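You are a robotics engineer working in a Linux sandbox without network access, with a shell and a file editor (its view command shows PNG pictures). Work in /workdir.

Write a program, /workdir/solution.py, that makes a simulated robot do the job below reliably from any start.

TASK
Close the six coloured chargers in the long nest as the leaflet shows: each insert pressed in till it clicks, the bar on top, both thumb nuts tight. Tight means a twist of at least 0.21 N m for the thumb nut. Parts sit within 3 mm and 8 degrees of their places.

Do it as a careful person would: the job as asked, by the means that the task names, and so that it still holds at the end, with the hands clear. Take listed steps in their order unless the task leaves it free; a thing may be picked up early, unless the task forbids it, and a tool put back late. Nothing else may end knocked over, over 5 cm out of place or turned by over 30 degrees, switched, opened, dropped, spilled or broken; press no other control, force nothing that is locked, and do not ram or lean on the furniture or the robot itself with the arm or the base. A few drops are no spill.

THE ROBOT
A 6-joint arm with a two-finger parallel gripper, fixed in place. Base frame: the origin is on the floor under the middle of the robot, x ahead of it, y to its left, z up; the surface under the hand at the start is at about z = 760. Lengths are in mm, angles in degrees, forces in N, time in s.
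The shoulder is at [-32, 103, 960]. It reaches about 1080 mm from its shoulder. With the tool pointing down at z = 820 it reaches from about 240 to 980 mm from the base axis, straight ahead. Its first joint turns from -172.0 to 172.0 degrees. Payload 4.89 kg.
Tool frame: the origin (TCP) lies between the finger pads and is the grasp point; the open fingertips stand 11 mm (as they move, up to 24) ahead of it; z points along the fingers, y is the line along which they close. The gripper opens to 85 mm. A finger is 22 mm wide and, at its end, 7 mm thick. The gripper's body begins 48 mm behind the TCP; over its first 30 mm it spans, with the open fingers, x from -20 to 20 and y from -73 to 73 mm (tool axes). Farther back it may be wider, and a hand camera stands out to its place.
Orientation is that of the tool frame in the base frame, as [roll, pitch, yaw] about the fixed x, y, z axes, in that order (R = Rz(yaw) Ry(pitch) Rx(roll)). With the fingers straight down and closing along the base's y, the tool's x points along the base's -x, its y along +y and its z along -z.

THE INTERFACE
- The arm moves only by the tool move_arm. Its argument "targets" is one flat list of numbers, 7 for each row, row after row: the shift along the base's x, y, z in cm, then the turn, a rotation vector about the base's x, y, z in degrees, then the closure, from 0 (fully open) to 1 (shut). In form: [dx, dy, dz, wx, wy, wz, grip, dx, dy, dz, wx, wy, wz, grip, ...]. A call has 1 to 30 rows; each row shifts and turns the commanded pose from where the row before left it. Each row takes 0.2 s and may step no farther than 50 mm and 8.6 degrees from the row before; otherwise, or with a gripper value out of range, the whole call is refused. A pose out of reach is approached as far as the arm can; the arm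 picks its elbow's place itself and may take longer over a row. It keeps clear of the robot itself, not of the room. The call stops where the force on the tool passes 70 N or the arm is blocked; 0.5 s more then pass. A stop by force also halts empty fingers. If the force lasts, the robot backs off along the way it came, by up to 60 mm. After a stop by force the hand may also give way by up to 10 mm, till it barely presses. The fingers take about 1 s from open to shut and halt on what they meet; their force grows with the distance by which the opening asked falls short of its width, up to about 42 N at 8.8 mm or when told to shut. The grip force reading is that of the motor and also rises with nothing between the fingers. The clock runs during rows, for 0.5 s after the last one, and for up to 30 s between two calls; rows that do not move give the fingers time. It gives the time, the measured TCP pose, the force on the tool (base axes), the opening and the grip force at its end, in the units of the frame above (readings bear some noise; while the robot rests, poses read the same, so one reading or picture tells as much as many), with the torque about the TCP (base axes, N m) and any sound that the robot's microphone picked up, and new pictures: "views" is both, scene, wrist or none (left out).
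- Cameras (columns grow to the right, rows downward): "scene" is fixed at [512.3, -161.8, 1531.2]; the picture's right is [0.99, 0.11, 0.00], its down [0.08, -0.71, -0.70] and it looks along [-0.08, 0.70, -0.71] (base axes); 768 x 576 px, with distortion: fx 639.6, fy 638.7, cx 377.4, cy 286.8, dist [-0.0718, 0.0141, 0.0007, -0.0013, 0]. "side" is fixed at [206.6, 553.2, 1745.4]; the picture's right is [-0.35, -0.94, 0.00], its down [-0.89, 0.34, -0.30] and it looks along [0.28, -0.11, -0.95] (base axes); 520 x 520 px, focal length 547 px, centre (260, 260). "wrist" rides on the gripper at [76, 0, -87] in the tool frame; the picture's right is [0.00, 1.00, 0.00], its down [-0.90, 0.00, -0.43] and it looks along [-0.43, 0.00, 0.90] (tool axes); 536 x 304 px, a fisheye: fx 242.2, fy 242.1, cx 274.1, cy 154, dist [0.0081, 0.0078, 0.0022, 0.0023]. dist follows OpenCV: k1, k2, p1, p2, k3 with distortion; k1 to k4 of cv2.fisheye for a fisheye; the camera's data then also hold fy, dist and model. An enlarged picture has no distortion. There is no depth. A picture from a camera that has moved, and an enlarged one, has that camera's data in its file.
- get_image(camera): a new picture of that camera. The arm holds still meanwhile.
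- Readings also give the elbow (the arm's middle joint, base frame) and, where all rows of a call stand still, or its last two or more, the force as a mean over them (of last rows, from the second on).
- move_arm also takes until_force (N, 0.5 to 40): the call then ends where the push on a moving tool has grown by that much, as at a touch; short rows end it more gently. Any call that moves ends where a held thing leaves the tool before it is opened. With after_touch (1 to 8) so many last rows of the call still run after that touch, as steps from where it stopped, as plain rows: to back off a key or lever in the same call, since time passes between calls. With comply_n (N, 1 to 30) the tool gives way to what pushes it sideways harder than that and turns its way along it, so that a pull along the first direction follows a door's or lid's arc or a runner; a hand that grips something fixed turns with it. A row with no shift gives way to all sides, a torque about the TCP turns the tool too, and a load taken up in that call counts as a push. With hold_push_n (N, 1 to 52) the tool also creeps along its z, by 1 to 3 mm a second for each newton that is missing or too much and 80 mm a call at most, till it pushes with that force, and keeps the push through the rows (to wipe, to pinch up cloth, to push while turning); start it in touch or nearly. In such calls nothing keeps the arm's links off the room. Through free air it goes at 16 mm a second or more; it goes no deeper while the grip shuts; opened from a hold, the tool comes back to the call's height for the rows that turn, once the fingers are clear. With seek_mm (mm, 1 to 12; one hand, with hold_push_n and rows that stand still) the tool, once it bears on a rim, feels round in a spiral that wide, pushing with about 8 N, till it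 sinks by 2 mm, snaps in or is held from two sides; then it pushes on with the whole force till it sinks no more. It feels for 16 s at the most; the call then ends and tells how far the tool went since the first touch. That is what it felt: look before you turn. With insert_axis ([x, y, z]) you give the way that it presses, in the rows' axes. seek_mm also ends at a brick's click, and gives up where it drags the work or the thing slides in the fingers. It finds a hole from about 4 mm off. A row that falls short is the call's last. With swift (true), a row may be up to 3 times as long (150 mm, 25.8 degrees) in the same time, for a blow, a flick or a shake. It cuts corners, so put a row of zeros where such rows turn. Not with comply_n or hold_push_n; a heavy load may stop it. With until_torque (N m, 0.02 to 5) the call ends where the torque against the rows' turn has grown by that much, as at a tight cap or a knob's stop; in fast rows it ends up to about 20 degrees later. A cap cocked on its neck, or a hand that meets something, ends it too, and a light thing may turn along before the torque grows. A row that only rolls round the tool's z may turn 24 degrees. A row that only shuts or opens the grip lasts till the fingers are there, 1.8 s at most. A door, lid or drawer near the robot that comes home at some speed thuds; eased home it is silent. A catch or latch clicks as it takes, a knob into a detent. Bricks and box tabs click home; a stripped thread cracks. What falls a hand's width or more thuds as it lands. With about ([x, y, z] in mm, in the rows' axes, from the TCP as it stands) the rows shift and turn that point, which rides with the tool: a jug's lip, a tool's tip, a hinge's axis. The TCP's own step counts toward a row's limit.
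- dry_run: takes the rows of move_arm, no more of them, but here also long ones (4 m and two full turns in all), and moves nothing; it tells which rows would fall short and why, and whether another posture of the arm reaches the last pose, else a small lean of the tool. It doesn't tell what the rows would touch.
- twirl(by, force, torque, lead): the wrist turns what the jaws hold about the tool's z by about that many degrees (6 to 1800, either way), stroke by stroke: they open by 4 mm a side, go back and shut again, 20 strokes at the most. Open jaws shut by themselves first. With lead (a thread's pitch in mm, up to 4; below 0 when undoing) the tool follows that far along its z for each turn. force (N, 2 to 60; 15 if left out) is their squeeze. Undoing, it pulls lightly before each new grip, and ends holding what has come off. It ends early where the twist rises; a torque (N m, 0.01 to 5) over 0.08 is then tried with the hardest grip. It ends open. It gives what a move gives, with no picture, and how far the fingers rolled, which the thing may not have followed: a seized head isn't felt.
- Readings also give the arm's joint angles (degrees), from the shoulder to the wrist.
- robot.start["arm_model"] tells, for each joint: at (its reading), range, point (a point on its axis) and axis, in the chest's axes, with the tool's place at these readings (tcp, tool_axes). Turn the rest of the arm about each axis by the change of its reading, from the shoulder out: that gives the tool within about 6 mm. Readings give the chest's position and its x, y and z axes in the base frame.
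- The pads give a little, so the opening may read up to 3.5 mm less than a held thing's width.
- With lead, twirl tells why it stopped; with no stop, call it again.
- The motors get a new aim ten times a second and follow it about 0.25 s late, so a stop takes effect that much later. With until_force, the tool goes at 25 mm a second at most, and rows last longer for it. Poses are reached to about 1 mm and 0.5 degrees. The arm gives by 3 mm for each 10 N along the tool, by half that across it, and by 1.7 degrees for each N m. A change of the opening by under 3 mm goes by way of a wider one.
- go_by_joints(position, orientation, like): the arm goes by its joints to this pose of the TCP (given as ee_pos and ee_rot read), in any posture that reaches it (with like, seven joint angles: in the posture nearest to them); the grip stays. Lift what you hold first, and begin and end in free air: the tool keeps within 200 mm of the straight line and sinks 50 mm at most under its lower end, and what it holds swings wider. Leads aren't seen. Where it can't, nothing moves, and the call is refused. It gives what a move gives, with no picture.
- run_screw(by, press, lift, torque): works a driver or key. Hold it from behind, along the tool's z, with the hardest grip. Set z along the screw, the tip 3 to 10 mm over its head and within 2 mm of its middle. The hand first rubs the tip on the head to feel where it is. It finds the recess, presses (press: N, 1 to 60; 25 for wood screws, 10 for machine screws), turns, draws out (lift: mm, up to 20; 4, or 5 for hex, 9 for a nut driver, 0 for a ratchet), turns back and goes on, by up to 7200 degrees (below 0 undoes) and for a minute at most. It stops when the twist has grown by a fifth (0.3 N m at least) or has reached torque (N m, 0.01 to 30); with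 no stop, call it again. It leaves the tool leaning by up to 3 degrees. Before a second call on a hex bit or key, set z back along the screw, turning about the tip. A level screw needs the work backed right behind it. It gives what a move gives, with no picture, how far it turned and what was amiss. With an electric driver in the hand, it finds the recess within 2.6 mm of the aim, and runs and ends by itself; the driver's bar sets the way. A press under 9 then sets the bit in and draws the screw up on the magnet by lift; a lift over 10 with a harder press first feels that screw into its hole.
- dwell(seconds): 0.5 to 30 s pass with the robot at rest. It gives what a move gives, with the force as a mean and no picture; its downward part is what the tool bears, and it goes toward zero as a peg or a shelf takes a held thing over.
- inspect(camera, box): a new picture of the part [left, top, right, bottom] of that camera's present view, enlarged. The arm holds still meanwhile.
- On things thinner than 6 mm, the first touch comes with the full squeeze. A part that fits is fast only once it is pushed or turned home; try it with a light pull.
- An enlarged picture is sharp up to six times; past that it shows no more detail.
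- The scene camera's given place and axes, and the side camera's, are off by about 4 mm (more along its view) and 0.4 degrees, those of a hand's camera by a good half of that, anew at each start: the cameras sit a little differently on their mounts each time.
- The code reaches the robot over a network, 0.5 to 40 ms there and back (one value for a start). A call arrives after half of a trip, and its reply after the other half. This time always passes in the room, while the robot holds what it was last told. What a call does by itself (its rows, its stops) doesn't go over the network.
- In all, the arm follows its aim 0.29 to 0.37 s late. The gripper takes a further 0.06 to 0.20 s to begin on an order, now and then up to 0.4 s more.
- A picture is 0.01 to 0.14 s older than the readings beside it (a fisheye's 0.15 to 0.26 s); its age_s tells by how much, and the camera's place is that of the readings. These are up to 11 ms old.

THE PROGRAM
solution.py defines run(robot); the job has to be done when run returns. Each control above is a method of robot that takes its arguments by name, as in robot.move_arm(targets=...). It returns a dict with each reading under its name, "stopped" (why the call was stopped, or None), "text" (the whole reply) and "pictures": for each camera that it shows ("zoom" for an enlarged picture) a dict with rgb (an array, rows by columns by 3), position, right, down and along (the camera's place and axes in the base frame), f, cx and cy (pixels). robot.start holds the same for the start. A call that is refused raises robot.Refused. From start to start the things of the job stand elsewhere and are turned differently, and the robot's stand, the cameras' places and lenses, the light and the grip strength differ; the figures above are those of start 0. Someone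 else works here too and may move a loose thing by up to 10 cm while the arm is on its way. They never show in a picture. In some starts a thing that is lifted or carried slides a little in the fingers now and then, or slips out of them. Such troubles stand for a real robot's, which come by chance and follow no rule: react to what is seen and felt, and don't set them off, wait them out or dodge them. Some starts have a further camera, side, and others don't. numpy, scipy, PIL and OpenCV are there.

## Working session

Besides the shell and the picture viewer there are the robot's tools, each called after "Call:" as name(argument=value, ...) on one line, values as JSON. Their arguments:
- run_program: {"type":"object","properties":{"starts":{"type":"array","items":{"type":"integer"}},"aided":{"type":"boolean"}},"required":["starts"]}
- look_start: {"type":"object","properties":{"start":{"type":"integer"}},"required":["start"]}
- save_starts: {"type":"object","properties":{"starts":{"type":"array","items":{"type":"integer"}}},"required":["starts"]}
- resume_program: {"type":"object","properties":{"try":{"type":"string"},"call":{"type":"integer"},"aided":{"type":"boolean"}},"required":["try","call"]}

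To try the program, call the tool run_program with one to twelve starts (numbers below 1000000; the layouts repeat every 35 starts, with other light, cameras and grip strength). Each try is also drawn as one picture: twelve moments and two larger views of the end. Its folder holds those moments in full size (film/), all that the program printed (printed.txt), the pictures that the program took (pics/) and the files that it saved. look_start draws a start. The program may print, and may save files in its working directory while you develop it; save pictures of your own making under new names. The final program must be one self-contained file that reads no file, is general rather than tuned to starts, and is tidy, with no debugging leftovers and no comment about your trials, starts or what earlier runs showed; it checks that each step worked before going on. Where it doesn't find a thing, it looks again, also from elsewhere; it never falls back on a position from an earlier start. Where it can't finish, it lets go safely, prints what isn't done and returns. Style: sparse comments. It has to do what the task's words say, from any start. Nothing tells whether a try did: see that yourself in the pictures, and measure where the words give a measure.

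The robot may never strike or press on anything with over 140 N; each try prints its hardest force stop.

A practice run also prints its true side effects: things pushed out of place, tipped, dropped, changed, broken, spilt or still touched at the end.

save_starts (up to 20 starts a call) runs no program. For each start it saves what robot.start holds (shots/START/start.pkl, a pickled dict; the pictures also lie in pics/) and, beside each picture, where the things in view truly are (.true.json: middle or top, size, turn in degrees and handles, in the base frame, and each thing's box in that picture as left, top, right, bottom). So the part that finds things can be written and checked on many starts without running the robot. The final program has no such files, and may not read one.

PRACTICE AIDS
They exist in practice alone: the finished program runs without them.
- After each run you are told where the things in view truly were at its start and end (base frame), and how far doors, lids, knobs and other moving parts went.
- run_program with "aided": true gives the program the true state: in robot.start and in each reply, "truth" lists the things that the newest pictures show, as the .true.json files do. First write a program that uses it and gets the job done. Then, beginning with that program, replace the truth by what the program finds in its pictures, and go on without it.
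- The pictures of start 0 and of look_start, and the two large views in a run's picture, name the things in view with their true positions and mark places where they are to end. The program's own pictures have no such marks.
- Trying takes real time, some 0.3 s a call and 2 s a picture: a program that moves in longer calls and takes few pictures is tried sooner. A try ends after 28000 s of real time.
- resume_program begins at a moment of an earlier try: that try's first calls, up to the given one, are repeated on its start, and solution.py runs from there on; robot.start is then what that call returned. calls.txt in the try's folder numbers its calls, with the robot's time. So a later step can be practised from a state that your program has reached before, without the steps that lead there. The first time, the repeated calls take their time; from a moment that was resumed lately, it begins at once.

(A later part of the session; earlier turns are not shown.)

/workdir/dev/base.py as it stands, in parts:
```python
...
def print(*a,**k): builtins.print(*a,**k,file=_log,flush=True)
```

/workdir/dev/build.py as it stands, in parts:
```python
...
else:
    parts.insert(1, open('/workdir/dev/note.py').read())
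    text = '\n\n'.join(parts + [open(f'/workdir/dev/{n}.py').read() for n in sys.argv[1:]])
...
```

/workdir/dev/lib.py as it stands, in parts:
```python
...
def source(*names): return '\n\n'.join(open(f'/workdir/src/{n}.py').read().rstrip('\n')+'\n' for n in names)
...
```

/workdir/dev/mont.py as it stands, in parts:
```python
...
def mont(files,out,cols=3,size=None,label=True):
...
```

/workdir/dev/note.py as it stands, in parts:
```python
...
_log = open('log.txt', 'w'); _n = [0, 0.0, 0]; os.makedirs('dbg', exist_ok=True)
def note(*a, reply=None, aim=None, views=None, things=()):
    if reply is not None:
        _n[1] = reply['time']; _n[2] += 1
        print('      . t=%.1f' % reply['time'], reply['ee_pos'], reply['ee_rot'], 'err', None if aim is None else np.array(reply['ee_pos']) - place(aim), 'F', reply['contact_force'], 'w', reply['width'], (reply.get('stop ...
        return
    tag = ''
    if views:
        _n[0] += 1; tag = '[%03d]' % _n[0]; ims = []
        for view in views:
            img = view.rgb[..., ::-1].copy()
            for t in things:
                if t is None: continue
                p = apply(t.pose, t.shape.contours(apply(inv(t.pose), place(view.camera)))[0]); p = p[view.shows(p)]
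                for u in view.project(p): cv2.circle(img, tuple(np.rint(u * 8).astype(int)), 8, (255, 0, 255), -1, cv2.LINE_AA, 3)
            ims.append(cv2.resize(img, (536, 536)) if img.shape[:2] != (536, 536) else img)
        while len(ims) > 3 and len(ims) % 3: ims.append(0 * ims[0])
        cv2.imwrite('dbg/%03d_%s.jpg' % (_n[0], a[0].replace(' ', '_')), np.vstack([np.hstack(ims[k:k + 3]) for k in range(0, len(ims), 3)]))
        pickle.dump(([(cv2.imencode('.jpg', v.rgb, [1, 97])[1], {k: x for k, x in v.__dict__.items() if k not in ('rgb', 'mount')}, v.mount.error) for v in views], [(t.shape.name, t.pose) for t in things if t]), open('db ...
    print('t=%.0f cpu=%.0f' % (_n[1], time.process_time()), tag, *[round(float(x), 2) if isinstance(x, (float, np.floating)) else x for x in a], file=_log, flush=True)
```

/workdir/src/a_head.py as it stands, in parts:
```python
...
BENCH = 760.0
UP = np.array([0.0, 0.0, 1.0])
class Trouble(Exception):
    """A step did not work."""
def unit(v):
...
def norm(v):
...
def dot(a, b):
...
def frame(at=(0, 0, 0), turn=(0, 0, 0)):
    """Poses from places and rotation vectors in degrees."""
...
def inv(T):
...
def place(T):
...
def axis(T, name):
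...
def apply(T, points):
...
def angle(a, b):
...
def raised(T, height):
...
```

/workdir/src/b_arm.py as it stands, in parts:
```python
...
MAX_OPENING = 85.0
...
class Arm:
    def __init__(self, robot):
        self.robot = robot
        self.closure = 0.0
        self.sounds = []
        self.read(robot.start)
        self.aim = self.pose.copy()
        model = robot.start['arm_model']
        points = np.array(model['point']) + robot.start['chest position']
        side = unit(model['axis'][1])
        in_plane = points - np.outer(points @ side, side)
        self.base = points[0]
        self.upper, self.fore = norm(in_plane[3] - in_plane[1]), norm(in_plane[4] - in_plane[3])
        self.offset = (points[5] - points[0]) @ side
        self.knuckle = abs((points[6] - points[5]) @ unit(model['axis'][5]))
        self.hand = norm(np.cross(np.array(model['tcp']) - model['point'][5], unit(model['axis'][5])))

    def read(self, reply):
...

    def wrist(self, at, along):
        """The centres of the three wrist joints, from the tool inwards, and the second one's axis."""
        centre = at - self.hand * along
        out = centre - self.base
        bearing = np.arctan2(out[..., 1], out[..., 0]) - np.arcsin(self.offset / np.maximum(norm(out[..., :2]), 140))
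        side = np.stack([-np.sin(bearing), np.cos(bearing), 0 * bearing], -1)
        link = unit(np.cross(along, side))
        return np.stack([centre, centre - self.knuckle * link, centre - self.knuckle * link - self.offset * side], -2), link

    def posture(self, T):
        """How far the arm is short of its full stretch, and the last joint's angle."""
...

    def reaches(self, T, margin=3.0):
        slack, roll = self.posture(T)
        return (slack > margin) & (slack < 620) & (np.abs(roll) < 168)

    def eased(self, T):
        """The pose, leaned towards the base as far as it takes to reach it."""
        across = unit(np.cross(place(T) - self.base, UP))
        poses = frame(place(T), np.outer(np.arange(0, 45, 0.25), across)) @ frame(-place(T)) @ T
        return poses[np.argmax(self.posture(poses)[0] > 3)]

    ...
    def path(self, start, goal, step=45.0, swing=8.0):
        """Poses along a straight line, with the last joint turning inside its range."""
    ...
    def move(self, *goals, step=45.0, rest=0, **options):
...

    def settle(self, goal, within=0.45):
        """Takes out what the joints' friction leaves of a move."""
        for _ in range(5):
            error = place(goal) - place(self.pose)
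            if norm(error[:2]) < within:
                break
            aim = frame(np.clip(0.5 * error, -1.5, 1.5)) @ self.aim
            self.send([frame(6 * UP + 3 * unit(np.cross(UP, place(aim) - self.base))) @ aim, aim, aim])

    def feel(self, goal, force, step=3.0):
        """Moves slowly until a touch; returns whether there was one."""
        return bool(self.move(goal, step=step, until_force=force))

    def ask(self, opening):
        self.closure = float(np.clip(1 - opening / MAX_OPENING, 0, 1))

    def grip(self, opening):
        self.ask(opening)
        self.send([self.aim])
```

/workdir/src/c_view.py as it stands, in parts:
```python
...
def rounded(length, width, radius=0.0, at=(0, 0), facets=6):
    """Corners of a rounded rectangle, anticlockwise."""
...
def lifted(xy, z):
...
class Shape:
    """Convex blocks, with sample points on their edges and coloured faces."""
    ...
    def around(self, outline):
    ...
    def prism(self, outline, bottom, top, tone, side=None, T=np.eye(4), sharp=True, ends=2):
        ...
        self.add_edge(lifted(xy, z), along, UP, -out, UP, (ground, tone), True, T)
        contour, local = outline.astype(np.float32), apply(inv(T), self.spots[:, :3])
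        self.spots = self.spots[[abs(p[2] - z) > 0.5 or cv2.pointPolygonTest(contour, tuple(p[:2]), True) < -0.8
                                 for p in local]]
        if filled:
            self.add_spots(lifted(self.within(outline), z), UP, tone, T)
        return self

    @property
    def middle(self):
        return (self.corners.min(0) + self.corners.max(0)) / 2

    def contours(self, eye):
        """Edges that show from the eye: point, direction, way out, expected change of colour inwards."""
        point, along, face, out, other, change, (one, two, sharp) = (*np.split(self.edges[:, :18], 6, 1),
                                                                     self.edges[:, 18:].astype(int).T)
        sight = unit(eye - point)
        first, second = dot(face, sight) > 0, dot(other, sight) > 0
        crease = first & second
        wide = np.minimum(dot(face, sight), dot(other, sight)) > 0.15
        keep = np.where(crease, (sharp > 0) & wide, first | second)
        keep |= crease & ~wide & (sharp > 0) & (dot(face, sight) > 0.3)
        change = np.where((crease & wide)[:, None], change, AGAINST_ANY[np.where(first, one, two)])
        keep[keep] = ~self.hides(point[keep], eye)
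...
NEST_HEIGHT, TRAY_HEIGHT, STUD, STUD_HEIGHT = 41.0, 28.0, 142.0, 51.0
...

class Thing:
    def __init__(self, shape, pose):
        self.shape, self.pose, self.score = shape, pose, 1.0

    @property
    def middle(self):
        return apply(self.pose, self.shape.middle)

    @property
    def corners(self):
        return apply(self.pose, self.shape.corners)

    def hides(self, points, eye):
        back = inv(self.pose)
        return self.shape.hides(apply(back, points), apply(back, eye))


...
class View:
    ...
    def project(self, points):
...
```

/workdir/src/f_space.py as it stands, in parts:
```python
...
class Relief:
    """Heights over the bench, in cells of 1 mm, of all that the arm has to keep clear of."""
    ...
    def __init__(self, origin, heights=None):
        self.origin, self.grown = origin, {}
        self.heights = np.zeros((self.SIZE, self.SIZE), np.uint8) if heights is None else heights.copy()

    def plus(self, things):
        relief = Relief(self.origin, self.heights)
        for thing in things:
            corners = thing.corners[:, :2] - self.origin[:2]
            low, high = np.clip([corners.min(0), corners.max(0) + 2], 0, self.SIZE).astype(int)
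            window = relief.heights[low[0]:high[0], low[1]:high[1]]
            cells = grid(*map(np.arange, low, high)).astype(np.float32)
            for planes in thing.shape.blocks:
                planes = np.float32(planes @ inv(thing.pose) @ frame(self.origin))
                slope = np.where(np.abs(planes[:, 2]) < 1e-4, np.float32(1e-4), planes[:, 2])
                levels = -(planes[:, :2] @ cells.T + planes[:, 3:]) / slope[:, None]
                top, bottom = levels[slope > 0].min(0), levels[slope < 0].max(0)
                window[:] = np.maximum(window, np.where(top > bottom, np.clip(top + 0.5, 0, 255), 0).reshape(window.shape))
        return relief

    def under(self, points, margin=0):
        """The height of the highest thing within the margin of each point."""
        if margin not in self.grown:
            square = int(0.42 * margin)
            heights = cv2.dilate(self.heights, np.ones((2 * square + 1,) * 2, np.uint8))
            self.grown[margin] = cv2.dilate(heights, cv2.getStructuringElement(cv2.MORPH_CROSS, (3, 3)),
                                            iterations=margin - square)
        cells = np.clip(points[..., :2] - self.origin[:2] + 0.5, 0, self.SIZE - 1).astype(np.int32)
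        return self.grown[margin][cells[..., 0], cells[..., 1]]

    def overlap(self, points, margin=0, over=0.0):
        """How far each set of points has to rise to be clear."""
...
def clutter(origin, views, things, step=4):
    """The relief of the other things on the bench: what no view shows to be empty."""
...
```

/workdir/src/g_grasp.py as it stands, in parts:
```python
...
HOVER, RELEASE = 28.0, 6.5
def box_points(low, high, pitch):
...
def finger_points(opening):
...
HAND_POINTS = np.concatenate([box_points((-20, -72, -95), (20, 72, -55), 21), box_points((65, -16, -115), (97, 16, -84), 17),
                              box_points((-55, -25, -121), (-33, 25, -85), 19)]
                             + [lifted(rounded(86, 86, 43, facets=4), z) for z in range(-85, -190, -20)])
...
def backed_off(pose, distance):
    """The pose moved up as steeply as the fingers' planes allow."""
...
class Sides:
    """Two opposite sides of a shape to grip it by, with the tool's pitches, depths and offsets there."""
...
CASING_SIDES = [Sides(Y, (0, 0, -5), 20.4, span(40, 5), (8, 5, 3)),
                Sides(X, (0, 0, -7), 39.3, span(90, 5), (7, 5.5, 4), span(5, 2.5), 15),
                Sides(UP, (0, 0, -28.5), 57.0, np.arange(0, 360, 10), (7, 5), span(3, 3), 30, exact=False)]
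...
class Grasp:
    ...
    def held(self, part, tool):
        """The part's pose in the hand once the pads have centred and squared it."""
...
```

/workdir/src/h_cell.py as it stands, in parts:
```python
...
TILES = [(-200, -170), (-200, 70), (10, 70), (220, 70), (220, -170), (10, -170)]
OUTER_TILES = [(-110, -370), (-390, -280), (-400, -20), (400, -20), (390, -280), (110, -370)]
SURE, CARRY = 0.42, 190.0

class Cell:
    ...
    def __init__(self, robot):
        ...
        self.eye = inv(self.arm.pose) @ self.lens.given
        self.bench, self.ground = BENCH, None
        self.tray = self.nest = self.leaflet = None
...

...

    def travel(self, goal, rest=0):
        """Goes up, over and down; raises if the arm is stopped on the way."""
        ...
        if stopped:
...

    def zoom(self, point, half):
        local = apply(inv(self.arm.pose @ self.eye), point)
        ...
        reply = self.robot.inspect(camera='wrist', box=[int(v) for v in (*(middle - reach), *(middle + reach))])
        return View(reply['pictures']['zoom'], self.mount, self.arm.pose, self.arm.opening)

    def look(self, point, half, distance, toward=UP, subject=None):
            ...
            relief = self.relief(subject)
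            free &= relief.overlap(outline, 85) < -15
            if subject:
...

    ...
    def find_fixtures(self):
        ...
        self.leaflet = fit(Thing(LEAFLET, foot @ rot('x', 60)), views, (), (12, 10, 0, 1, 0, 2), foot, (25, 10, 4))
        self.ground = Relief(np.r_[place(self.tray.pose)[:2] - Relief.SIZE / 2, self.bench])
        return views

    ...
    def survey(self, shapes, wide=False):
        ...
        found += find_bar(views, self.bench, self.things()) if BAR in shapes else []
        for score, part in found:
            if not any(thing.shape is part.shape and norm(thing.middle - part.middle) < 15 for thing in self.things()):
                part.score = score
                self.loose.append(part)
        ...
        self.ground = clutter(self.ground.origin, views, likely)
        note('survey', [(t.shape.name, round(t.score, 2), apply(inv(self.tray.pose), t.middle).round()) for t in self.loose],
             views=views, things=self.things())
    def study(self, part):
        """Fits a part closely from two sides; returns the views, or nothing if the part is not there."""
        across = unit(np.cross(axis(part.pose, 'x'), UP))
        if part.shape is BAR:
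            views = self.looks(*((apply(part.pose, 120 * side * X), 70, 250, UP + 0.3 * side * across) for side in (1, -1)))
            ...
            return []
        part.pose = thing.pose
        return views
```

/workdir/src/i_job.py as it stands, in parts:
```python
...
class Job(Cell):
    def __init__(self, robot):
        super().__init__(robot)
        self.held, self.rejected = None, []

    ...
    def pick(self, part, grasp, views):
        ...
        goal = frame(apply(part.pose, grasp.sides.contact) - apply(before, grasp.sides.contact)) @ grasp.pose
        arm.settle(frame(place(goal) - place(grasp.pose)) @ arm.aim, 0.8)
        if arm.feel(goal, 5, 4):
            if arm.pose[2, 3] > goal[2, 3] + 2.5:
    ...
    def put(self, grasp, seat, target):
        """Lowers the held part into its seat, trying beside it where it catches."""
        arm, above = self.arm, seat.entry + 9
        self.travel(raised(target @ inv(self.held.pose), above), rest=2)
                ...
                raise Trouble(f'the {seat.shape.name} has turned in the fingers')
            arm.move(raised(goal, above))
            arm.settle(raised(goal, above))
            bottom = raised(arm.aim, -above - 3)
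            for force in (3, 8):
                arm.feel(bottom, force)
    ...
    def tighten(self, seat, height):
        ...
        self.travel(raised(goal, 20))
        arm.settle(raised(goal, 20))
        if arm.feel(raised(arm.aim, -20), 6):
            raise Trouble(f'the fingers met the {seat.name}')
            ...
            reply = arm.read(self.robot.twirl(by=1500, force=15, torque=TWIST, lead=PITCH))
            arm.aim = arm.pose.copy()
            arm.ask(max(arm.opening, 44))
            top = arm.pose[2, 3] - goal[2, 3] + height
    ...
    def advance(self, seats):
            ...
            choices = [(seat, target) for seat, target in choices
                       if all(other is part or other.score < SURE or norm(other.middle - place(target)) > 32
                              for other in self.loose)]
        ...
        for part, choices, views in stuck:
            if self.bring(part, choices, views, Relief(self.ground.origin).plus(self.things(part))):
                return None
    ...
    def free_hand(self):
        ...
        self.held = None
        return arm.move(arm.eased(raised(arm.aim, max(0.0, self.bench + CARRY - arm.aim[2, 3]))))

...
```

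```bash
cd /workdir && python3 - <<'E'
def sub(p,old,new,count=1):
    s=open(p).read(); assert old in s,(p,old); open(p,'w').write(s.replace(old,new) if count==0 else s.replace(old,new,count))
def between(p,a,b,new):
    s=open(p).read(); i=s.index(a); j=s.index(b,i) if b else len(s); open(p,'w').write(s[:i]+new+s[j:])
open('/tmp/ed.py','w').write('''
def sub(p,old,new,count=1):
    p='/workdir/src/'+p+'.py'; s=open(p).read(); assert old in s,(p,old); open(p,'w').write(s.replace(old,new) if count==0 else s.replace(old,new,count))
def between(p,a,b,new):
    p='/workdir/src/'+p+'.py'; s=open(p).read(); i=s.index(a); j=s.index(b,i) if b else len(s); open(p,'w').write(s[:i]+new+s[j:])
''')
exec(open('/tmp/ed.py').read())
between('b_arm','    def reaches(','    def eased(','''    def reaches(self, T, margin=3.0):
        """Whether the pose is in reach without the upper arm leaning back at the robot's body."""
        slack, roll = self.posture(T)
        out = self.wrist(place(T), axis(T, 'z'))[0][..., 2, :] - self.base
        bend = (self.upper ** 2 + dot(out, out) - self.fore ** 2) / (2 * self.upper * norm(out))
        return (slack > margin) & (np.degrees(np.arccos(np.clip(bend, -1, 1))) < angle(out, UP) + 8) & (np.abs(roll) < 168)

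''')
between('b_arm','    def settle(','    def ask(','''    def feel(self, goal, force, step=3.0):
        """Moves slowly until a touch; returns whether there was one."""
        if self.move(goal, step=step, until_force=force):
            return True
        # Slow moves leave little friction error, so they show where the controller's aim is.
        self.checks += 1
        self.aim = frame((place(self.pose) - place(self.aim)) / (self.checks + 0.8)) @ self.aim
        return False

''')
sub('b_arm','''                self.aim = self.pose.copy()
                return stopped''','''                self.reset_aim()
                return stopped''')
sub('b_arm','''        self.aim = self.pose.copy()
        model''','''        self.aim, self.checks = self.pose.copy(), 0
        model''')
sub('b_arm','''    def wrist(self''','''    def reset_aim(self):
        self.aim, self.checks = self.pose.copy(), 0

    def wrist(self''')
sub('f_space','np.zeros((self.SIZE, self.SIZE), np.uint8)','np.zeros((self.SIZE, self.SIZE), np.int16)')
sub('f_space','heights.copy()','heights.astype(np.int16)')
sub('f_space','np.clip(top + 0.5, 0, 255)','np.clip(top + 0.5, 0, 999)')
sub('c_view',"class Thing:","SCREW_MACHINE = Shape('screw machine', 200.0).prism(rounded(400, 1000, at=(610, 0)), -TRAY_HEIGHT, 450, 'pale')\n\n\nclass Thing:")
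sub('c_view',"'pale')\n\n\nSCREW_MACHINE","'pale')\nSCREW_MACHINE")
sub('g_grasp',"Sides(X, (0, 0, -7), 39.3,","Sides(X, (0, 0, -7), 37.5,")
sub('h_cell',"SURE, CARRY = 0.42, 190.0","SURE = 0.42")
sub('h_cell',"OUTER_TILES = [(-110, -370), (-390, -280), (-400, -20), (400, -20), (390, -280), (110, -370)]","OUTER_TILES = [(-110, -330), (-370, -260), (-370, -20), (330, -60), (330, -260), (110, -330)]")
between('h_cell',"        self.bench, self.ground = BENCH, None","    def zoom(",'''        self.bench = BENCH
        self.tray = self.nest = self.leaflet = self.room = self.ground = self.held = None
        self.loose, self.fitted = [], {}

    def things(self, without=None):
        known = [self.tray, self.nest, self.leaflet, *self.loose, *self.fitted.values()]
        return [thing for thing in known if thing and thing is not without and thing.score > SURE]

    def relief(self, without=None):
        return self.ground.plus([thing for thing in self.things(without) if thing is not self.leaflet])

    def travel(self, goal, rest=0):
        """Goes up, over and down, and carries no higher than it must; raises if the arm is stopped."""
        arm, relief = self.arm, self.ground and self.relief()
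        points = np.r_[HAND_POINTS, finger_points(arm.opening), finger_points(MAX_OPENING * (1 - arm.closure))]
        if self.held:
            points = np.r_[points, apply(self.held.pose, box_points(*self.held.shape.bounds, 10))]
        for height in range(110 if self.held else 180, 360, 12):
            over = [arm.eased(raised(T, max(0.0, self.bench + height - T[2, 3]))) for T in (arm.aim, goal)]
            way = apply(np.array(over[:1] + arm.path(*over, step=12)), points)
            if not relief or (relief.overlap(way, 14).max() < -12 and way[..., 2].min() > self.bench + 75):
                break
        stopped = arm.move(*over, goal, rest=rest)
        if stopped:
            raise Trouble(stopped)

''')
sub('c_view','''    @property
    def middle(self):
        return (self.corners.min(0) + self.corners.max(0)) / 2
''','''    @property
    def bounds(self):
        return self.corners.min(0), self.corners.max(0)

    @property
    def middle(self):
        return np.mean(self.bounds, 0)
''')
sub('h_cell',"        return View(reply['pictures']['zoom']","        note(truth=reply.get('truth'))\n        return View(reply['pictures']['zoom']")
sub('h_cell',"free &= relief.overlap(outline, 85) < -15","free &= relief.overlap(np.hstack([outline, arm.wrist(place(poses), axis(poses, 'z'))[0] - 60 * UP]), 85) < -15")
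sub('h_cell',"        self.ground = Relief(np.r_[place(self.tray.pose)[:2] - Relief.SIZE / 2, self.bench])\n        return views","        self.ground = self.walled(Relief(np.r_[place(self.tray.pose)[:2] - Relief.SIZE / 2, self.bench]))\n        return views")
sub('h_cell',"    def travel(self",'''    def walled(self, relief):
        return relief.plus([self.leaflet, Thing(SCREW_MACHINE, self.tray.pose)])

    def travel(self''')
sub('h_cell',"self.leaflet = self.room = self.ground","self.leaflet = self.ground")
between('h_cell',"        for score, part in found:","        note('survey'",'''        for part in found:
            x, y, _ = apply(inv(self.tray.pose), part.middle)
            if abs(x) < 400 and y < 175 and not any(thing.shape is part.shape and norm(thing.middle - part.middle) < 15
                                                    for thing in self.things()):
                self.loose.append(part)
        self.ground = self.walled(clutter(self.ground.origin, views, self.things()))
''')
sub('h_cell',"        for part in found:\n            x","        for score, part in found:\n            part.score = score\n            x")
sub('h_cell',"        part.pose = thing.pose\n        return views","        part.pose = thing.pose\n        if unsure:\n            self.ground = self.ground.minus(part, 8)\n        return views")
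sub('h_cell',"        across = unit(np.cross(axis(part.pose, 'x'), UP))\n","        across, unsure = unit(np.cross(axis(part.pose, 'x'), UP)), part.score <= SURE\n")
sub('f_space',"    def under(",'''    def minus(self, thing, margin):
        """Without the low clutter that was this thing."""
        near = cv2.dilate(Relief(self.origin).plus([thing]).heights, np.ones((2 * margin + 1,) * 2, np.uint8)) > 0
        return Relief(self.origin, np.where(near & (self.heights < 50), 0, self.heights))

    def under(''')
sub('i_job',"self.held, self.rejected = None, []","self.rejected = []")
sub('i_job',"        arm.settle(frame(place(goal) - place(grasp.pose)) @ arm.aim, 0.8)\n        if arm.feel(goal, 5, 4):","        if arm.feel(arm.eased(backed_off(goal, HOVER - 9)), 5) or arm.feel(goal, 5, 4):")
sub('i_job','''            arm.move(raised(goal, above))
            arm.settle(raised(goal, above))
            bottom = raised(arm.aim, -above - 3)
''','''            arm.move(raised(goal, above))
            arm.feel(raised(goal, seat.entry + 2), 3, 2)
            bottom = raised(goal, -3)
''')
sub('i_job',"above = self.arm, seat.entry + 9","above = self.arm, seat.entry + 11")
sub('i_job','''        arm.settle(raised(goal, 20))
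        if arm.feel(raised(arm.aim, -20), 6):''','''        if arm.feel(raised(goal, 12), 6) or arm.feel(goal, 6):''')
sub('i_job',"            arm.aim = arm.pose.copy()\n","            arm.reset_aim()\n")
sub('i_job',"Relief(self.ground.origin).plus(self.things(part))","self.walled(Relief(self.ground.origin)).plus(self.things(part))")
sub('i_job',"self.bench + CARRY - arm.aim[2, 3]","self.bench + 190 - arm.aim[2, 3]")
sub('i_job',"other.score < SURE or","other.score <= SURE or")
s=open('dev/note.py').read()
s=s.replace("def note(*a, reply=None, aim=None, views=None, things=()):\n","_truth = []\ndef note(*a, reply=None, aim=None, views=None, things=(), truth=0):\n    if truth != 0:\n        _truth[:] = truth or []; return\n")
s=s.replace("    print('t=%.0f cpu","    if len(things) == 1 and _truth and things[0]:\n        t = min(_truth, key=lambda t: norm(things[0].middle - t['centre']))\n        a += ('| truth', t['name'], things[0].middle - t['centre'], 'yaw', t['yaw'], 'tilt', t['tilt'])\n    print('t=%.0f cpu")
open('dev/note.py','w').write(s)
E
python3 dev/build.py && python3 -c "import sys; sys.path.insert(0,'/workdir'); import os; os.chdir('/tmp'); import solution"
```

```text
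1555 lines
```

Call:
run_program(starts=[0], aided=true)

```text
start 0: the program ran to its end; ended at 1059 s after 473 calls; force stops 0; side effects: none; picture: runs/019_start0/film.png
truly, at the start (base frame, mm): closing nest middle [338.0, 483.0, 806.0], turned -26.0 degrees; blue casing middle [703.0, 316.0, 788.0], turned 126.0 degrees; red casing middle [439.0, 712.0, 788.0], turned -119.0 degrees; yellow casing middle [515.0, 516.0, 793.0], turned 45.0 degrees; yellow casing middle [612.0, 419.0, 793.0], turned 45.0 degrees; blue casing middle [482.0, 549.0, 793.0], turned 45.0 degrees; red casing middle [547.0, 484.0, 793.0], turned 45.0 degrees; clamp bar middle [624.0, 593.0, 792.0], turned -45.0 degrees; power insert middle [669.0, 649.0, 767.0], turned 144.0 degrees; power insert middle [529.0, 595.0, 789.0], turned 45.0 degrees; power insert middle [561.0, 563.0, 789.0], turned 45.0 degrees; power insert middle [595.0, 343.0, 767.0], turned 38.0 degrees; power insert middle [626.0, 498.0, 789.0], turned 45.0 degrees; power insert middle [659.0, 465.0, 789.0], turned 45.0 degrees; thumb nut middle [414.0, 590.0, 796.0], turned 100.0 degrees; thumb nut middle [665.0, 413.0, 793.0], turned -45.0 degrees
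truly, at the end (base frame, mm): closing nest middle [338.0, 483.0, 806.0], turned -26.0 degrees; blue casing middle [389.0, 458.0, 796.0], turned 65.0 degrees; red casing middle [423.0, 440.0, 796.0], turned -115.0 degrees; yellow casing middle [355.0, 475.0, 796.0], turned 65.0 degrees; yellow casing middle [321.0, 492.0, 796.0], turned 64.0 degrees; blue casing middle [253.0, 524.0, 796.0], turned 64.0 degrees; red casing middle [286.0, 506.0, 796.0], turned 65.0 degrees; clamp bar middle [624.0, 593.0, 792.0], turned -45.0 degrees; power insert middle [669.0, 649.0, 767.0], turned 144.0 degrees; power insert middle [389.0, 458.0, 808.0], turned 64.0 degrees; power insert middle [423.0, 440.0, 808.0], turned 65.0 degrees; power insert middle [595.0, 343.0, 767.0], turned 38.0 degrees; power insert middle [321.0, 492.0, 808.0], turned 64.0 degrees; power insert middle [355.0, 475.0, 808.0], turned 64.0 degrees; thumb nut middle [414.0, 591.0, 796.0], turned 100.0 degrees; thumb nut middle [665.0, 413.0, 793.0], turned -45.0 degrees
Looking again: the fingers met something above the insert
Looking again: the fingers met something above the insert
Looking again: the fingers met something above the insert
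Looking again: the fingers met something above the insert
Looking again: the fingers met something above the insert
Looking again: the fingers met something above the insert
Looking again: the fingers met something above the insert
Looking again: the fingers met something above the insert
Not done: insert 1, insert 2, bar, thumb nut 1, thumb nut 2
```

```bash
cd /workdir && grep -v '^      \.' runs/019_start0/log.txt | grep -v confirm | cut -c1-230 | head -90; grep confirm runs/019_start0/log.txt | tail -1 | cut -c1-900
```

```text
t=4 cpu=4 [001] fixtures 0.42 0.93
t=22 cpu=6 [002] nest [338.03 482.48 800.82] 0.96 [0.0, 1.0] [-1.53 -0.66  2.04] | truth closing nest [  0.03  -0.52 -25.68] yaw -26.0 tilt 0
t=42 cpu=58 [003] survey [('insert', 0.9, array([-24.,  -0.,   1.])), ('yellow casing', 0.88, array([115., -66.,   5.])), ('insert', 0.86, array([-70.,   0.,   1.])), ('blue casing', 0.83, array([-69., -66.,   6.])), ('yellow casi
t=81 cpu=58 [004] study yellow casing 0.85 [612.25 418.28 792.85] 0.41 | truth yellow casing [ 0.25 -0.72 -0.15] yaw 45.0 tilt 0
t=81 cpu=59  direct yellow casing 3 0 0.12 0.41 0.0 32.4
t=85 cpu=59 [005] last look 0.87 [0.36 0.3  0.05] | truth yellow casing [ 0.45 -0.48 -0.1 ] yaw 45.0 tilt 0
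t=90 cpu=59  gripped [-0.04  0.38  0.8 ] 20.4
t=95 cpu=59 [006] hold 0.64 1 [-0.06 -0.17 -0.11] [-0.37 -0.34 -0.01] | truth yellow casing [ 0.06 -0.41 -0.7 ] yaw 64.0 tilt 1
t=101 cpu=59  lowered (0, 0) 3 -0.32 [0.24 0.67]
t=112 cpu=60 [008] study blue casing 0.83 [482.31 548.23 793.29] 0.67 | truth blue casing [ 0.31 -0.77  0.29] yaw 45.0 tilt 0
t=112 cpu=60  direct blue casing 1 0 0.2 0.67 0.0 32.4
t=118 cpu=61 [009] last look 0.87 [0.15 0.07 0.03] | truth blue casing [ 0.35 -0.68  0.32] yaw 45.0 tilt 0
t=122 cpu=61  gripped [ 0.08 -0.24  0.37] 20.6
t=126 cpu=61 [010] hold 0.53 11 [-0.24 -0.12  0.02] [-0.68 -0.03  0.15] | truth blue casing [ 0.48 -0.53  0.11] yaw 64.0 tilt 1
t=133 cpu=61  lowered (0, 0) 3 -0.01 [ 0.01 -0.23]
t=145 cpu=62 [012] study yellow casing 0.79 [514.72 515.77 793.21] 0.34 | truth yellow casing [-0.28 -0.23  0.21] yaw 45.0 tilt 0
t=145 cpu=62  direct yellow casing 4 0 0.1 0.34 0.0 32.4
t=150 cpu=62 [013] last look 0.89 [0.41 0.27 0.02] | truth yellow casing [0.18 0.1  0.22] yaw 45.0 tilt 0
t=155 cpu=62  gripped [-0.33 -0.06 -0.23] 20.6
t=158 cpu=62 [014] hold 0.67 1 [-0.24  0.05 -0.06] [-0.48  0.18 -0.1 ] | truth yellow casing [ 0.58  0.11 -0.22] yaw 65.0 tilt 1
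t=164 cpu=62  lowered (0, 0) 3 -0.14 [-0.77  0.29]
t=178 cpu=63 [016] study blue casing 0.75 [703.35 315.56 787.86] 0.2 | truth blue casing [ 0.35 -0.44 -0.14] yaw 126.0 tilt 0
t=178 cpu=64  direct blue casing 5 0 0.06 0.2 0.0 32.4
t=181 cpu=64 [017] last look 0.86 [-0.29  0.43  0.02] | truth blue casing [ 0.14 -0.03 -0.11] yaw 126.0 tilt 0
t=186 cpu=64  gripped [-0.41  0.1  -0.9 ] 20.5
t=191 cpu=64 [018] hold 0.62 1 [-0.21 -0.02 -0.2 ] [ 0.09 -0.3  -0.06] | truth blue casing [ 0.79 -0.05 -0.41] yaw 64.0 tilt 0
t=197 cpu=64  lowered (0, 0) 3 -0.24 [-0.04  0.26]
t=209 cpu=65 [020] study red casing 0.8 [547.4  483.09 792.88] 0.62 | truth red casing [ 0.4  -0.91 -0.12] yaw 45.0 tilt 0
t=209 cpu=66  direct red casing 2 0 0.19 0.62 0.0 32.4
t=214 cpu=66 [021] last look 0.84 [0.12 0.18 0.11] | truth red casing [ 0.27 -0.75 -0.02] yaw 45.0 tilt 0
t=219 cpu=66  gripped [-0.06 -0.47  0.01] 20.4
t=223 cpu=66 [022] hold 0.47 11 [-6.34  0.06  1.06] [ -0.01 -29.69   0.05] | truth red casing [ 7.77 15.75  1.26] yaw 64.0 tilt 1
t=228 cpu=66  lowered (0, 0) 3 26.32 [ 0.59 -0.33]
t=230 cpu=66  lowered (0, 0) 8 26.24 [ 0.69 -0.13]
t=231 cpu=67 [023] hold 0.64 8 [ 3.15 -0.03  2.23] [ 0.08 26.59 -0.21] | truth red casing [ 1.07  1.5  -5.89] yaw 64.0 tilt 29
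t=237 cpu=67  lowered (0, 0) 3 13.52 [-0.29  0.42]
t=238 cpu=67  lowered (0, 0) 8 13.52 [-0.19  0.52]
t=240 cpu=67 [024] hold 0.52 11 [-0.4  -0.05 -0.28] [-0.64  3.26  0.83] | truth red casing [ 1.28  3.36 -3.99] yaw 64.0 tilt 3
t=247 cpu=67  lowered (1.5, 0) 3 -3.03 [-0.49  0.55]
t=259 cpu=68 [026] study red casing 0.79 [439.02 712.08 788.38] 0.39 | truth red casing [0.02 0.08 0.38] yaw -119.0 tilt 0
t=259 cpu=68  direct red casing 6 0 0.12 0.39 0.0 32.4
t=265 cpu=68 [027] last look 0.74 [0.02 0.09 0.04] | truth red casing [-0.1   0.15  0.42] yaw -119.0 tilt 0
t=270 cpu=68  gripped [-0.06 -0.26  0.47] 20.3
t=274 cpu=69 [028] hold 0.53 11 [-3.21 -0.13  2.51] [-0.07  1.4   0.68] | truth red casing [ 1.04  1.79 -2.39] yaw -116.0 tilt 1
t=279 cpu=69  lowered (0, 0) 3 13.88 [0.78 0.38]
t=281 cpu=69  lowered (0, 0) 8 0.22 [0.38 0.48]
t=294 cpu=70 [030] study insert 0.86 [561.44 562.83 788.54] 0.57 | truth power insert [ 0.44 -0.17 -0.46] yaw 45.0 tilt 0
t=294 cpu=70  direct insert 6 0 4.09 0.57 0.0 28.0
t=300 cpu=70 [031] last look 0.82 [-0.    0.01  0.  ] | truth power insert [ 0.45 -0.19 -0.46] yaw 45.0 tilt 0
t=305 cpu=70  gripped [-0.42 -1.49 -0.24] 16.3
t=309 cpu=71 [032] hold 0.49 11 [-0.39 -0.06  0.26] [-0.23  0.43  0.08] | truth power insert [-0.06  0.36 -0.32] yaw 65.0 tilt 1
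t=315 cpu=71  lowered (0, 0) 3 4.02 [-0.71 -0.28]
t=323 cpu=71  pressed 15 -0.16 ['snap']
t=334 cpu=72 [034] study insert 0.87 [528.84 595.37 788.33] 0.44 | truth power insert [-0.16  0.37 -0.67] yaw 45.0 tilt 0
t=334 cpu=73  direct insert 5 0 4.05 0.44 0.0 28.0
t=340 cpu=73 [035] last look 0.82 [0.04 0.06 0.04] | truth power insert [-0.14  0.39 -0.63] yaw 45.0 tilt 0
t=345 cpu=73  gripped [ 0.24 -0.39  0.54] 16.2
t=349 cpu=73 [036] hold 0.57 11 [-0.27  0.06 -0.3 ] [-0.24  0.03  0.13] | truth power insert [ 0.35 -0.28  0.16] yaw 64.0 tilt 0
t=355 cpu=73  lowered (0, 0) 3 3.69 [-0.21 -0.46]
t=364 cpu=73  pressed 15 0.04 ['snap']
t=374 cpu=74 [038] study insert 0.85 [659.01 465.12 788.74] 0.48 | truth power insert [ 0.01  0.12 -0.26] yaw 45.0 tilt 0
t=374 cpu=75  direct insert 4 0 4.06 0.48 0.0 28.0
t=380 cpu=75 [039] last look 0.83 [-0.02  0.    0.02] | truth power insert [-0.06  0.11 -0.24] yaw 45.0 tilt 0
t=385 cpu=75  gripped [-0.07  0.49 -0.86] 16.4
t=389 cpu=75 [040] hold 0.57 11 [-0.05  0.01  0.07] [ 0.33  0.32 -0.23] | truth power insert [-0.1  -0.41 -0.5 ] yaw 64.0 tilt 1
t=396 cpu=75  lowered (0, 0) 3 4.82 [-0.34  0.57]
t=403 cpu=75  pressed 15 -0.06 ['snap']
t=414 cpu=76 [042] study insert 0.87 [626.24 497.42 788.39] 0.65 | truth power insert [ 0.24 -0.58 -0.61] yaw 45.0 tilt 0
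t=414 cpu=77  direct insert 3 0 4.11 0.65 0.0 28.0
t=420 cpu=77 [043] last look 0.79 [0.15 0.13 0.03] | truth power insert [ 0.33 -0.49 -0.59] yaw 45.0 tilt 0
t=425 cpu=77  gripped [-0.41 -0.95  0.19] 16.3
t=429 cpu=77 [044] hold 0.57 11 [-0.61  0.04 -0.14] [-0.26 -0.41  0.06] | truth power insert [-0.34  0.57 -0.74] yaw 64.0 tilt 1
t=435 cpu=77  lowered (0, 0) 3 3.77 [0.13 0.04]
t=443 cpu=77  pressed 15 -0.06 ['snap']
t=458 cpu=78 [046] study insert 0.62 [669.58 649.09 766.53] 85.45 | truth power insert [ 0.58  0.09 -0.47] yaw 144.0 tilt 87
t=458 cpu=79  park 3 91.85 0.0 44.5 [491.85 265.5  769.6 ]
t=463 cpu=79 [047] last look 0.52 [-0.01  0.02  0.01] | truth power insert [ 0.56  0.12 -0.43] yaw 144.0 tilt 87
t=466 cpu=79  TROUBLE the fingers met something above the insert
t=487 cpu=100 [048] survey [('thumb nut', 0.65, array([156., -33.,   5.])), ('insert', 0.54, array([ -8., 137., -20.])), ('insert', 0.52, array([ 156., -131.,  -20.])), ('insert', 0.51, array([-240.,   80.,  -10.])), ('thumb nut',
t=516 cpu=100 [049] study insert 0.62 [669.47 649.28 766.99] 85.53 | truth power insert [ 0.47  0.28 -0.01] yaw 144.0 tilt 87
t=516 cpu=101  park 3 72.75 0.0 44.5 [492.06 265.49 769.52]
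t=521 cpu=101 [050] last look 0.59 [-0.01  0.02 -0.02] | truth power insert [ 0.47  0.29 -0.05] yaw 144.0 tilt 87
t=524 cpu=101  TROUBLE the fingers met something above the insert
t=569 cpu=143 [051] survey [('thumb nut', 0.64, array([156., -33.,   5.])), ('thumb nut', 0.6, array([-147.,  -85.,    7.])), ('insert', 0.52, array([ -8., 137., -20.])), ('insert', 0.47, array([ 157., -132.,  -21.])), ('insert', 
t=609 cpu=144 [052] study insert 0.67 [669.42 648.99 767.23] 87.9 | truth power insert [ 0.42 -0.01  0.23] yaw 144.0 tilt 87
t=609 cpu=144  park 3 72.55 0.0 44.5 [491.85 265.65 768.04]
t=614 cpu=144 [053] last look 0.75 [ 0.04  0.   -0.09] | truth power insert [ 0.46 -0.01  0.12] yaw 144.0 tilt 87
t=617 cpu=144  TROUBLE the fingers met something above the insert
t=656 cpu=181 [054] survey [('thumb nut', 0.63, array([-147.,  -85.,    7.])), ('thumb nut', 0.59, array([156., -33.,   5.])), ('insert', 0.56, array([ -8., 137., -20.])), ('insert', 0.49, array([ 157., -132.,  -20.])), ('insert',
t=696 cpu=181 [055] study insert 0.67 [669.36 649.01 766.67] 86.23 | truth power insert [ 0.36  0.01 -0.33] yaw 144.0 tilt 87
t=447 cpu=78 [045] confirm 0.93 [('yellow casing 3', 0.84, array([-0.31,  0.84,  0.  ])), ('blue casing 1', 0.52, array([0.56, 0.59, 0.  ])), ('yellow casing 4', 0.83, array([-0.51, -0.12,  0.  ])), ('blue casing 5', 0.79, array([0.23, 0.22, 0.  ])), ('red casing 2', 0.83, array([-0.3 , -1.21,  0.  ])), ('red casing 6', 0.72, array([ 0.08, -0.61,  0.  ])), ('insert 6', 0.85, array([-0.05, -1.35,  0.  ])), ('insert 5', 0.88, array([0.04, 0.43, 0.  ])), ('insert 4', 0.86, array([-0.43,  0.33,  0.  ])), ('insert 3', 0.86, array([-0.39,  1.01,  0.  ]))]
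```

```bash
cd /workdir && ls runs/019_start0/dbg | head -5; python3 - <<'E'
import sys; sys.path.insert(0,'dev')
from lib import *
d='runs/019_start0/dbg/'
mont([glob.glob(d+'%03d_*.jpg'%k)[0] for k in (6,10,22,23,24,28,32,47)],'/tmp/m.jpg',4,480)
E
awk '/t=458 cpu=79/,/t=487/' runs/019_start0/log.txt | cut -c1-250 | head -12
```

```text
001.pkl
001_fixtures.jpg
002.pkl
002_nest.jpg
003.pkl
t=458 cpu=79  park 3 91.85 0.0 44.5 [491.85 265.5  769.6 ]
      . t=463.2 [667.9, 647.7, 816.3] [-175.1, -9.9, -37.4] err [-1.6  2.5  0.4] F [0.5, -0.1, -0.3] w 44.9  
t=463 cpu=79 [047] last look 0.52 [-0.01  0.02  0.01] | truth power insert [ 0.56  0.12 -0.43] yaw 144.0 tilt 87
      . t=464.6 [670.1, 647.1, 807.8] [-175.1, -9.9, -37.4] err [0.2 1.3 0.8] F [0.0, 0.1, -0.4] w 44.9  
      . t=466.2 [670.5, 646.1, 797.1] [-175.1, -9.9, -37.4] err [-0.31 -0.92  9.06] F [-1.0, 0.6, -0.4] w 44.9 stopped in row 5: the force on the tool changed by as much as was asked; the commanded pose now lies on the ro 
t=466 cpu=79  TROUBLE the fingers met something above the insert
      . t=467.3 [670.0, 643.3, 828.8] [-175.0, -9.9, -37.4] err [ 1.  -0.8  1.8] F [0.4, -0.4, -0.5] w 44.9  
      . t=468.7 [669.8, 643.5, 950.9] [-175.0, -9.9, -37.4] err [ 0.8 -0.6  1.1] F [-0.4, -0.4, 0.9] w 44.9  
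      . t=473.0 [263.9, 588.0, 1081.1] [180.0, -12.2, -21.7] err [-0.5  0.   1.5] F [-0.1, 0.4, -0.1] w 84.5  
      . t=475.7 [429.3, 728.4, 1081.5] [179.8, -12.2, 6.0] err [-1.4 -2.7  1.9] F [0.6, -0.3, -0.3] w 84.5  
      . t=478.5 [578.6, 598.0, 1080.0] [179.8, -12.3, -8.6] err [-0.8  1.2  0.4] F [0.0, -1.2, -0.2] w 84.5  
      . t=481.2 [731.2, 461.0, 1081.4] [180.0, -12.2, -22.6] err [-0.2 -0.5  1.8] F [-0.4, -0.4, 1.3] w 84.5  
```

View /tmp/m.jpg

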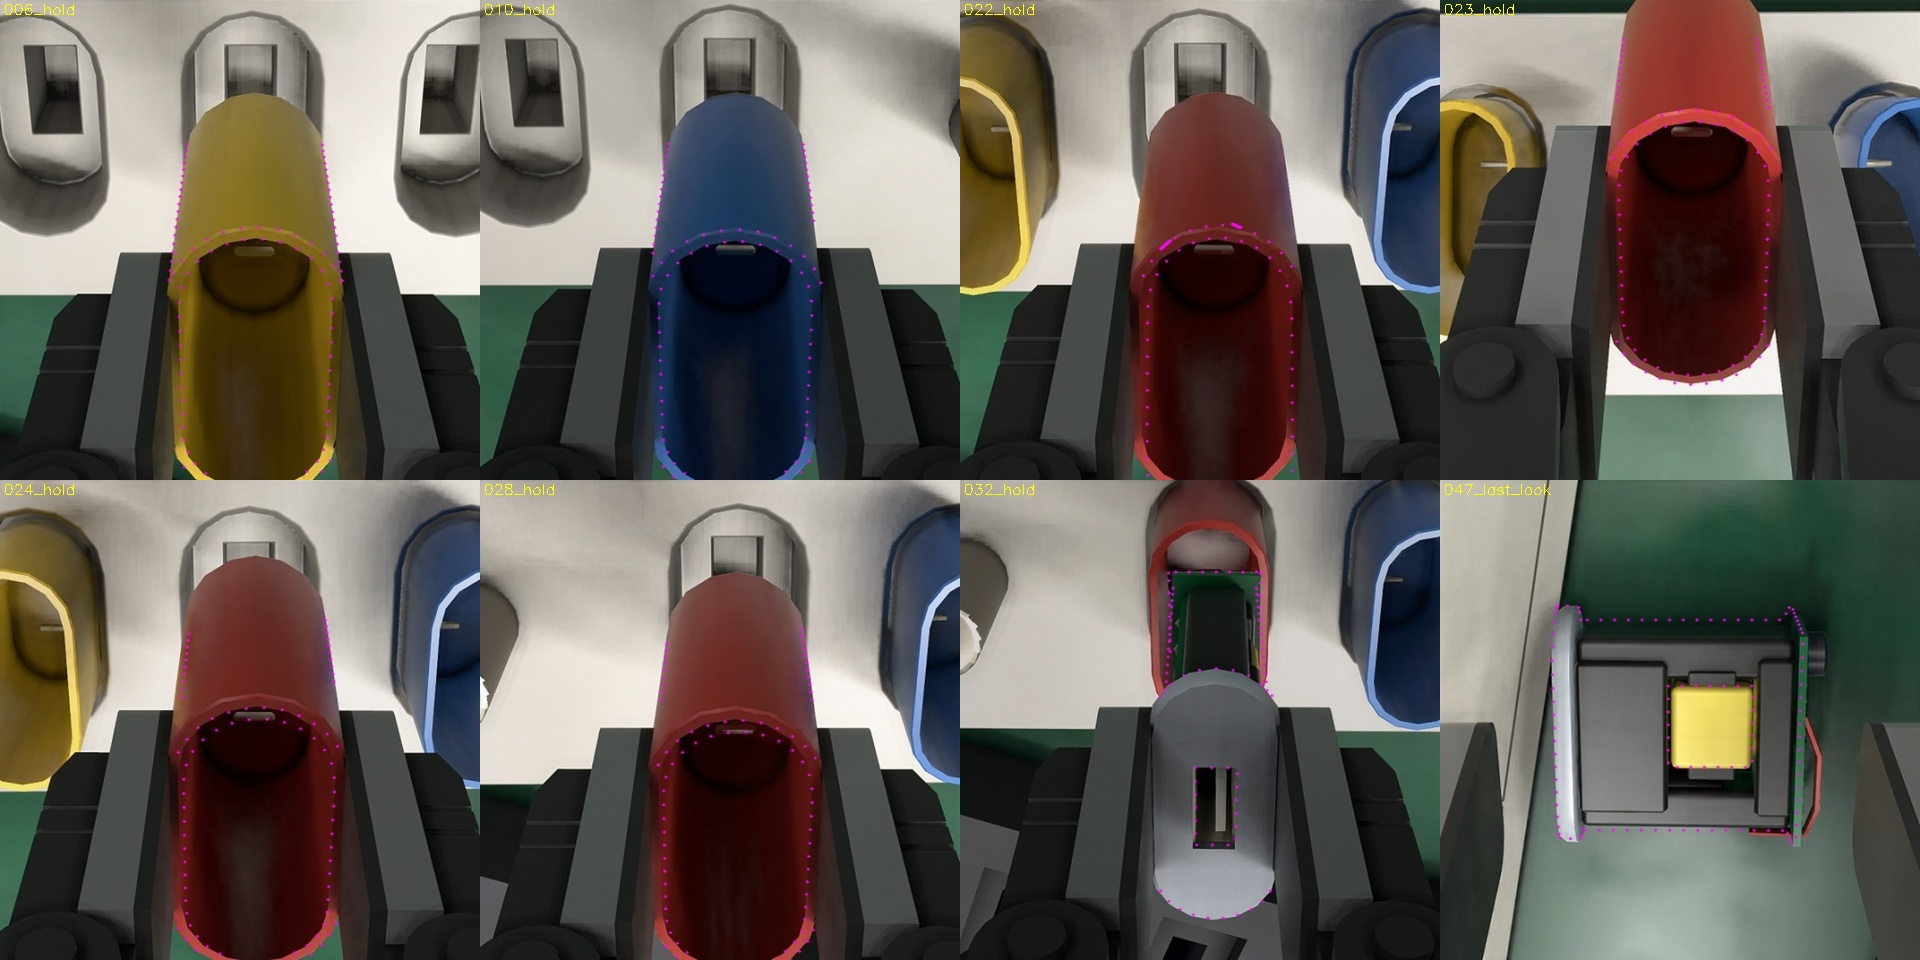

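```bash
cd /workdir && grep -h -o 'stopped in row[^"]*' runs/019_start0/calls.txt | head -3; grep -rh "now lies" runs/00*/printed.txt runs/01[0-3]*/printed.txt | head -2 | cut -c1-400; cat >> dev/lib.py <<'E'
def dbg(run,k):
    G=sys._getframe(1).f_globals
    vs,ts=pickle.load(open(glob.glob(f'/workdir/runs/{run}*/dbg/{k:03d}.pkl')[0],'rb')); out=[]; m=G['Mount']()
    for jpg,d,err in vs:
        v=G['View'].__new__(G['View']); v.__dict__.update(d); v.rgb=cv2.imdecode(jpg,1); m.error=err; v.mount=m; out.append(v)
    SH={s.name:s for s in [*G['CASINGS'].values()]+[G[n] for n in ('INSERT','NUT','BAR','NEST','TRAY','LEAFLET')]}
    return out,[G['Thing'](SH[n],p) for n,p in ts]
E
cat > /tmp/c2.py <<'E'
import sys,time; sys.path.insert(0,'dev')
from lib import *
def note(*a,**k): pass
exec(source('a_head','b_arm','c_view','d_fit','e_find'))
ims=[]
for k in (6,10,18):
    (v,),(t,)=dbg('019',k); img=cv2.resize(v.rgb[...,::-1],None,fx=1.2,fy=1.2,interpolation=cv2.INTER_CUBIC)
    for z,c in ((-34,(255,0,255)),(-38,(0,255,0)),(-42,(0,0,255))):
        p=v.project(apply(t.pose,lifted(t.shape.around(rounded(39.3,20.4,10.2))[0],z)))
        for u in p: cv2.circle(img,tuple(np.rint(((u+.5)*1.2-.5)*8).astype(int)),8,c,-1,cv2.LINE_AA,3)
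    ims.append(img)
for k in (16,26):
    vs,(t,)=dbg('019',k)
    for v in vs[:2 if k==16 else 1]:
        img=cv2.resize(v.rgb[...,::-1],None,fx=1.2,fy=1.2,interpolation=cv2.INTER_CUBIC)
        for z,c in ((-34,(255,0,255)),(-38,(0,255,0)),(-42,(0,0,255))):
            p=v.project(apply(t.pose,lifted(t.shape.around(rounded(39.3,20.4,10.2))[0],z)))
            for u in p: cv2.circle(img,tuple(np.rint(((u+.5)*1.2-.5)*8).astype(int)),7,c,-1,cv2.LINE_AA,3)
        ims.append(img)
mont(ims,'/tmp/m.jpg',3)
E
python3 /tmp/c2.py
```

```text
touch t 16.1 [252.7, 523.4, 834.7] [-180.0, 0.2, -115.8] F [0.4, 0.4, 1.3] M [-0.02, 0.03, 0.02] w 20.2 41.8 stop: stopped in row 15: the force on the tool changed by as much as was asked; the commanded pose now lies on the row's line, as far along as the tool got {"joints allow a turn about the tool's z of": [180.0, -160.0], 'stopped in row 15': "the force on the tool changed by as much as was as
stopped in row 15: the force on the tool changed by as much as was asked; the commanded pose now lies on the row's line, as far along as the tool got
```

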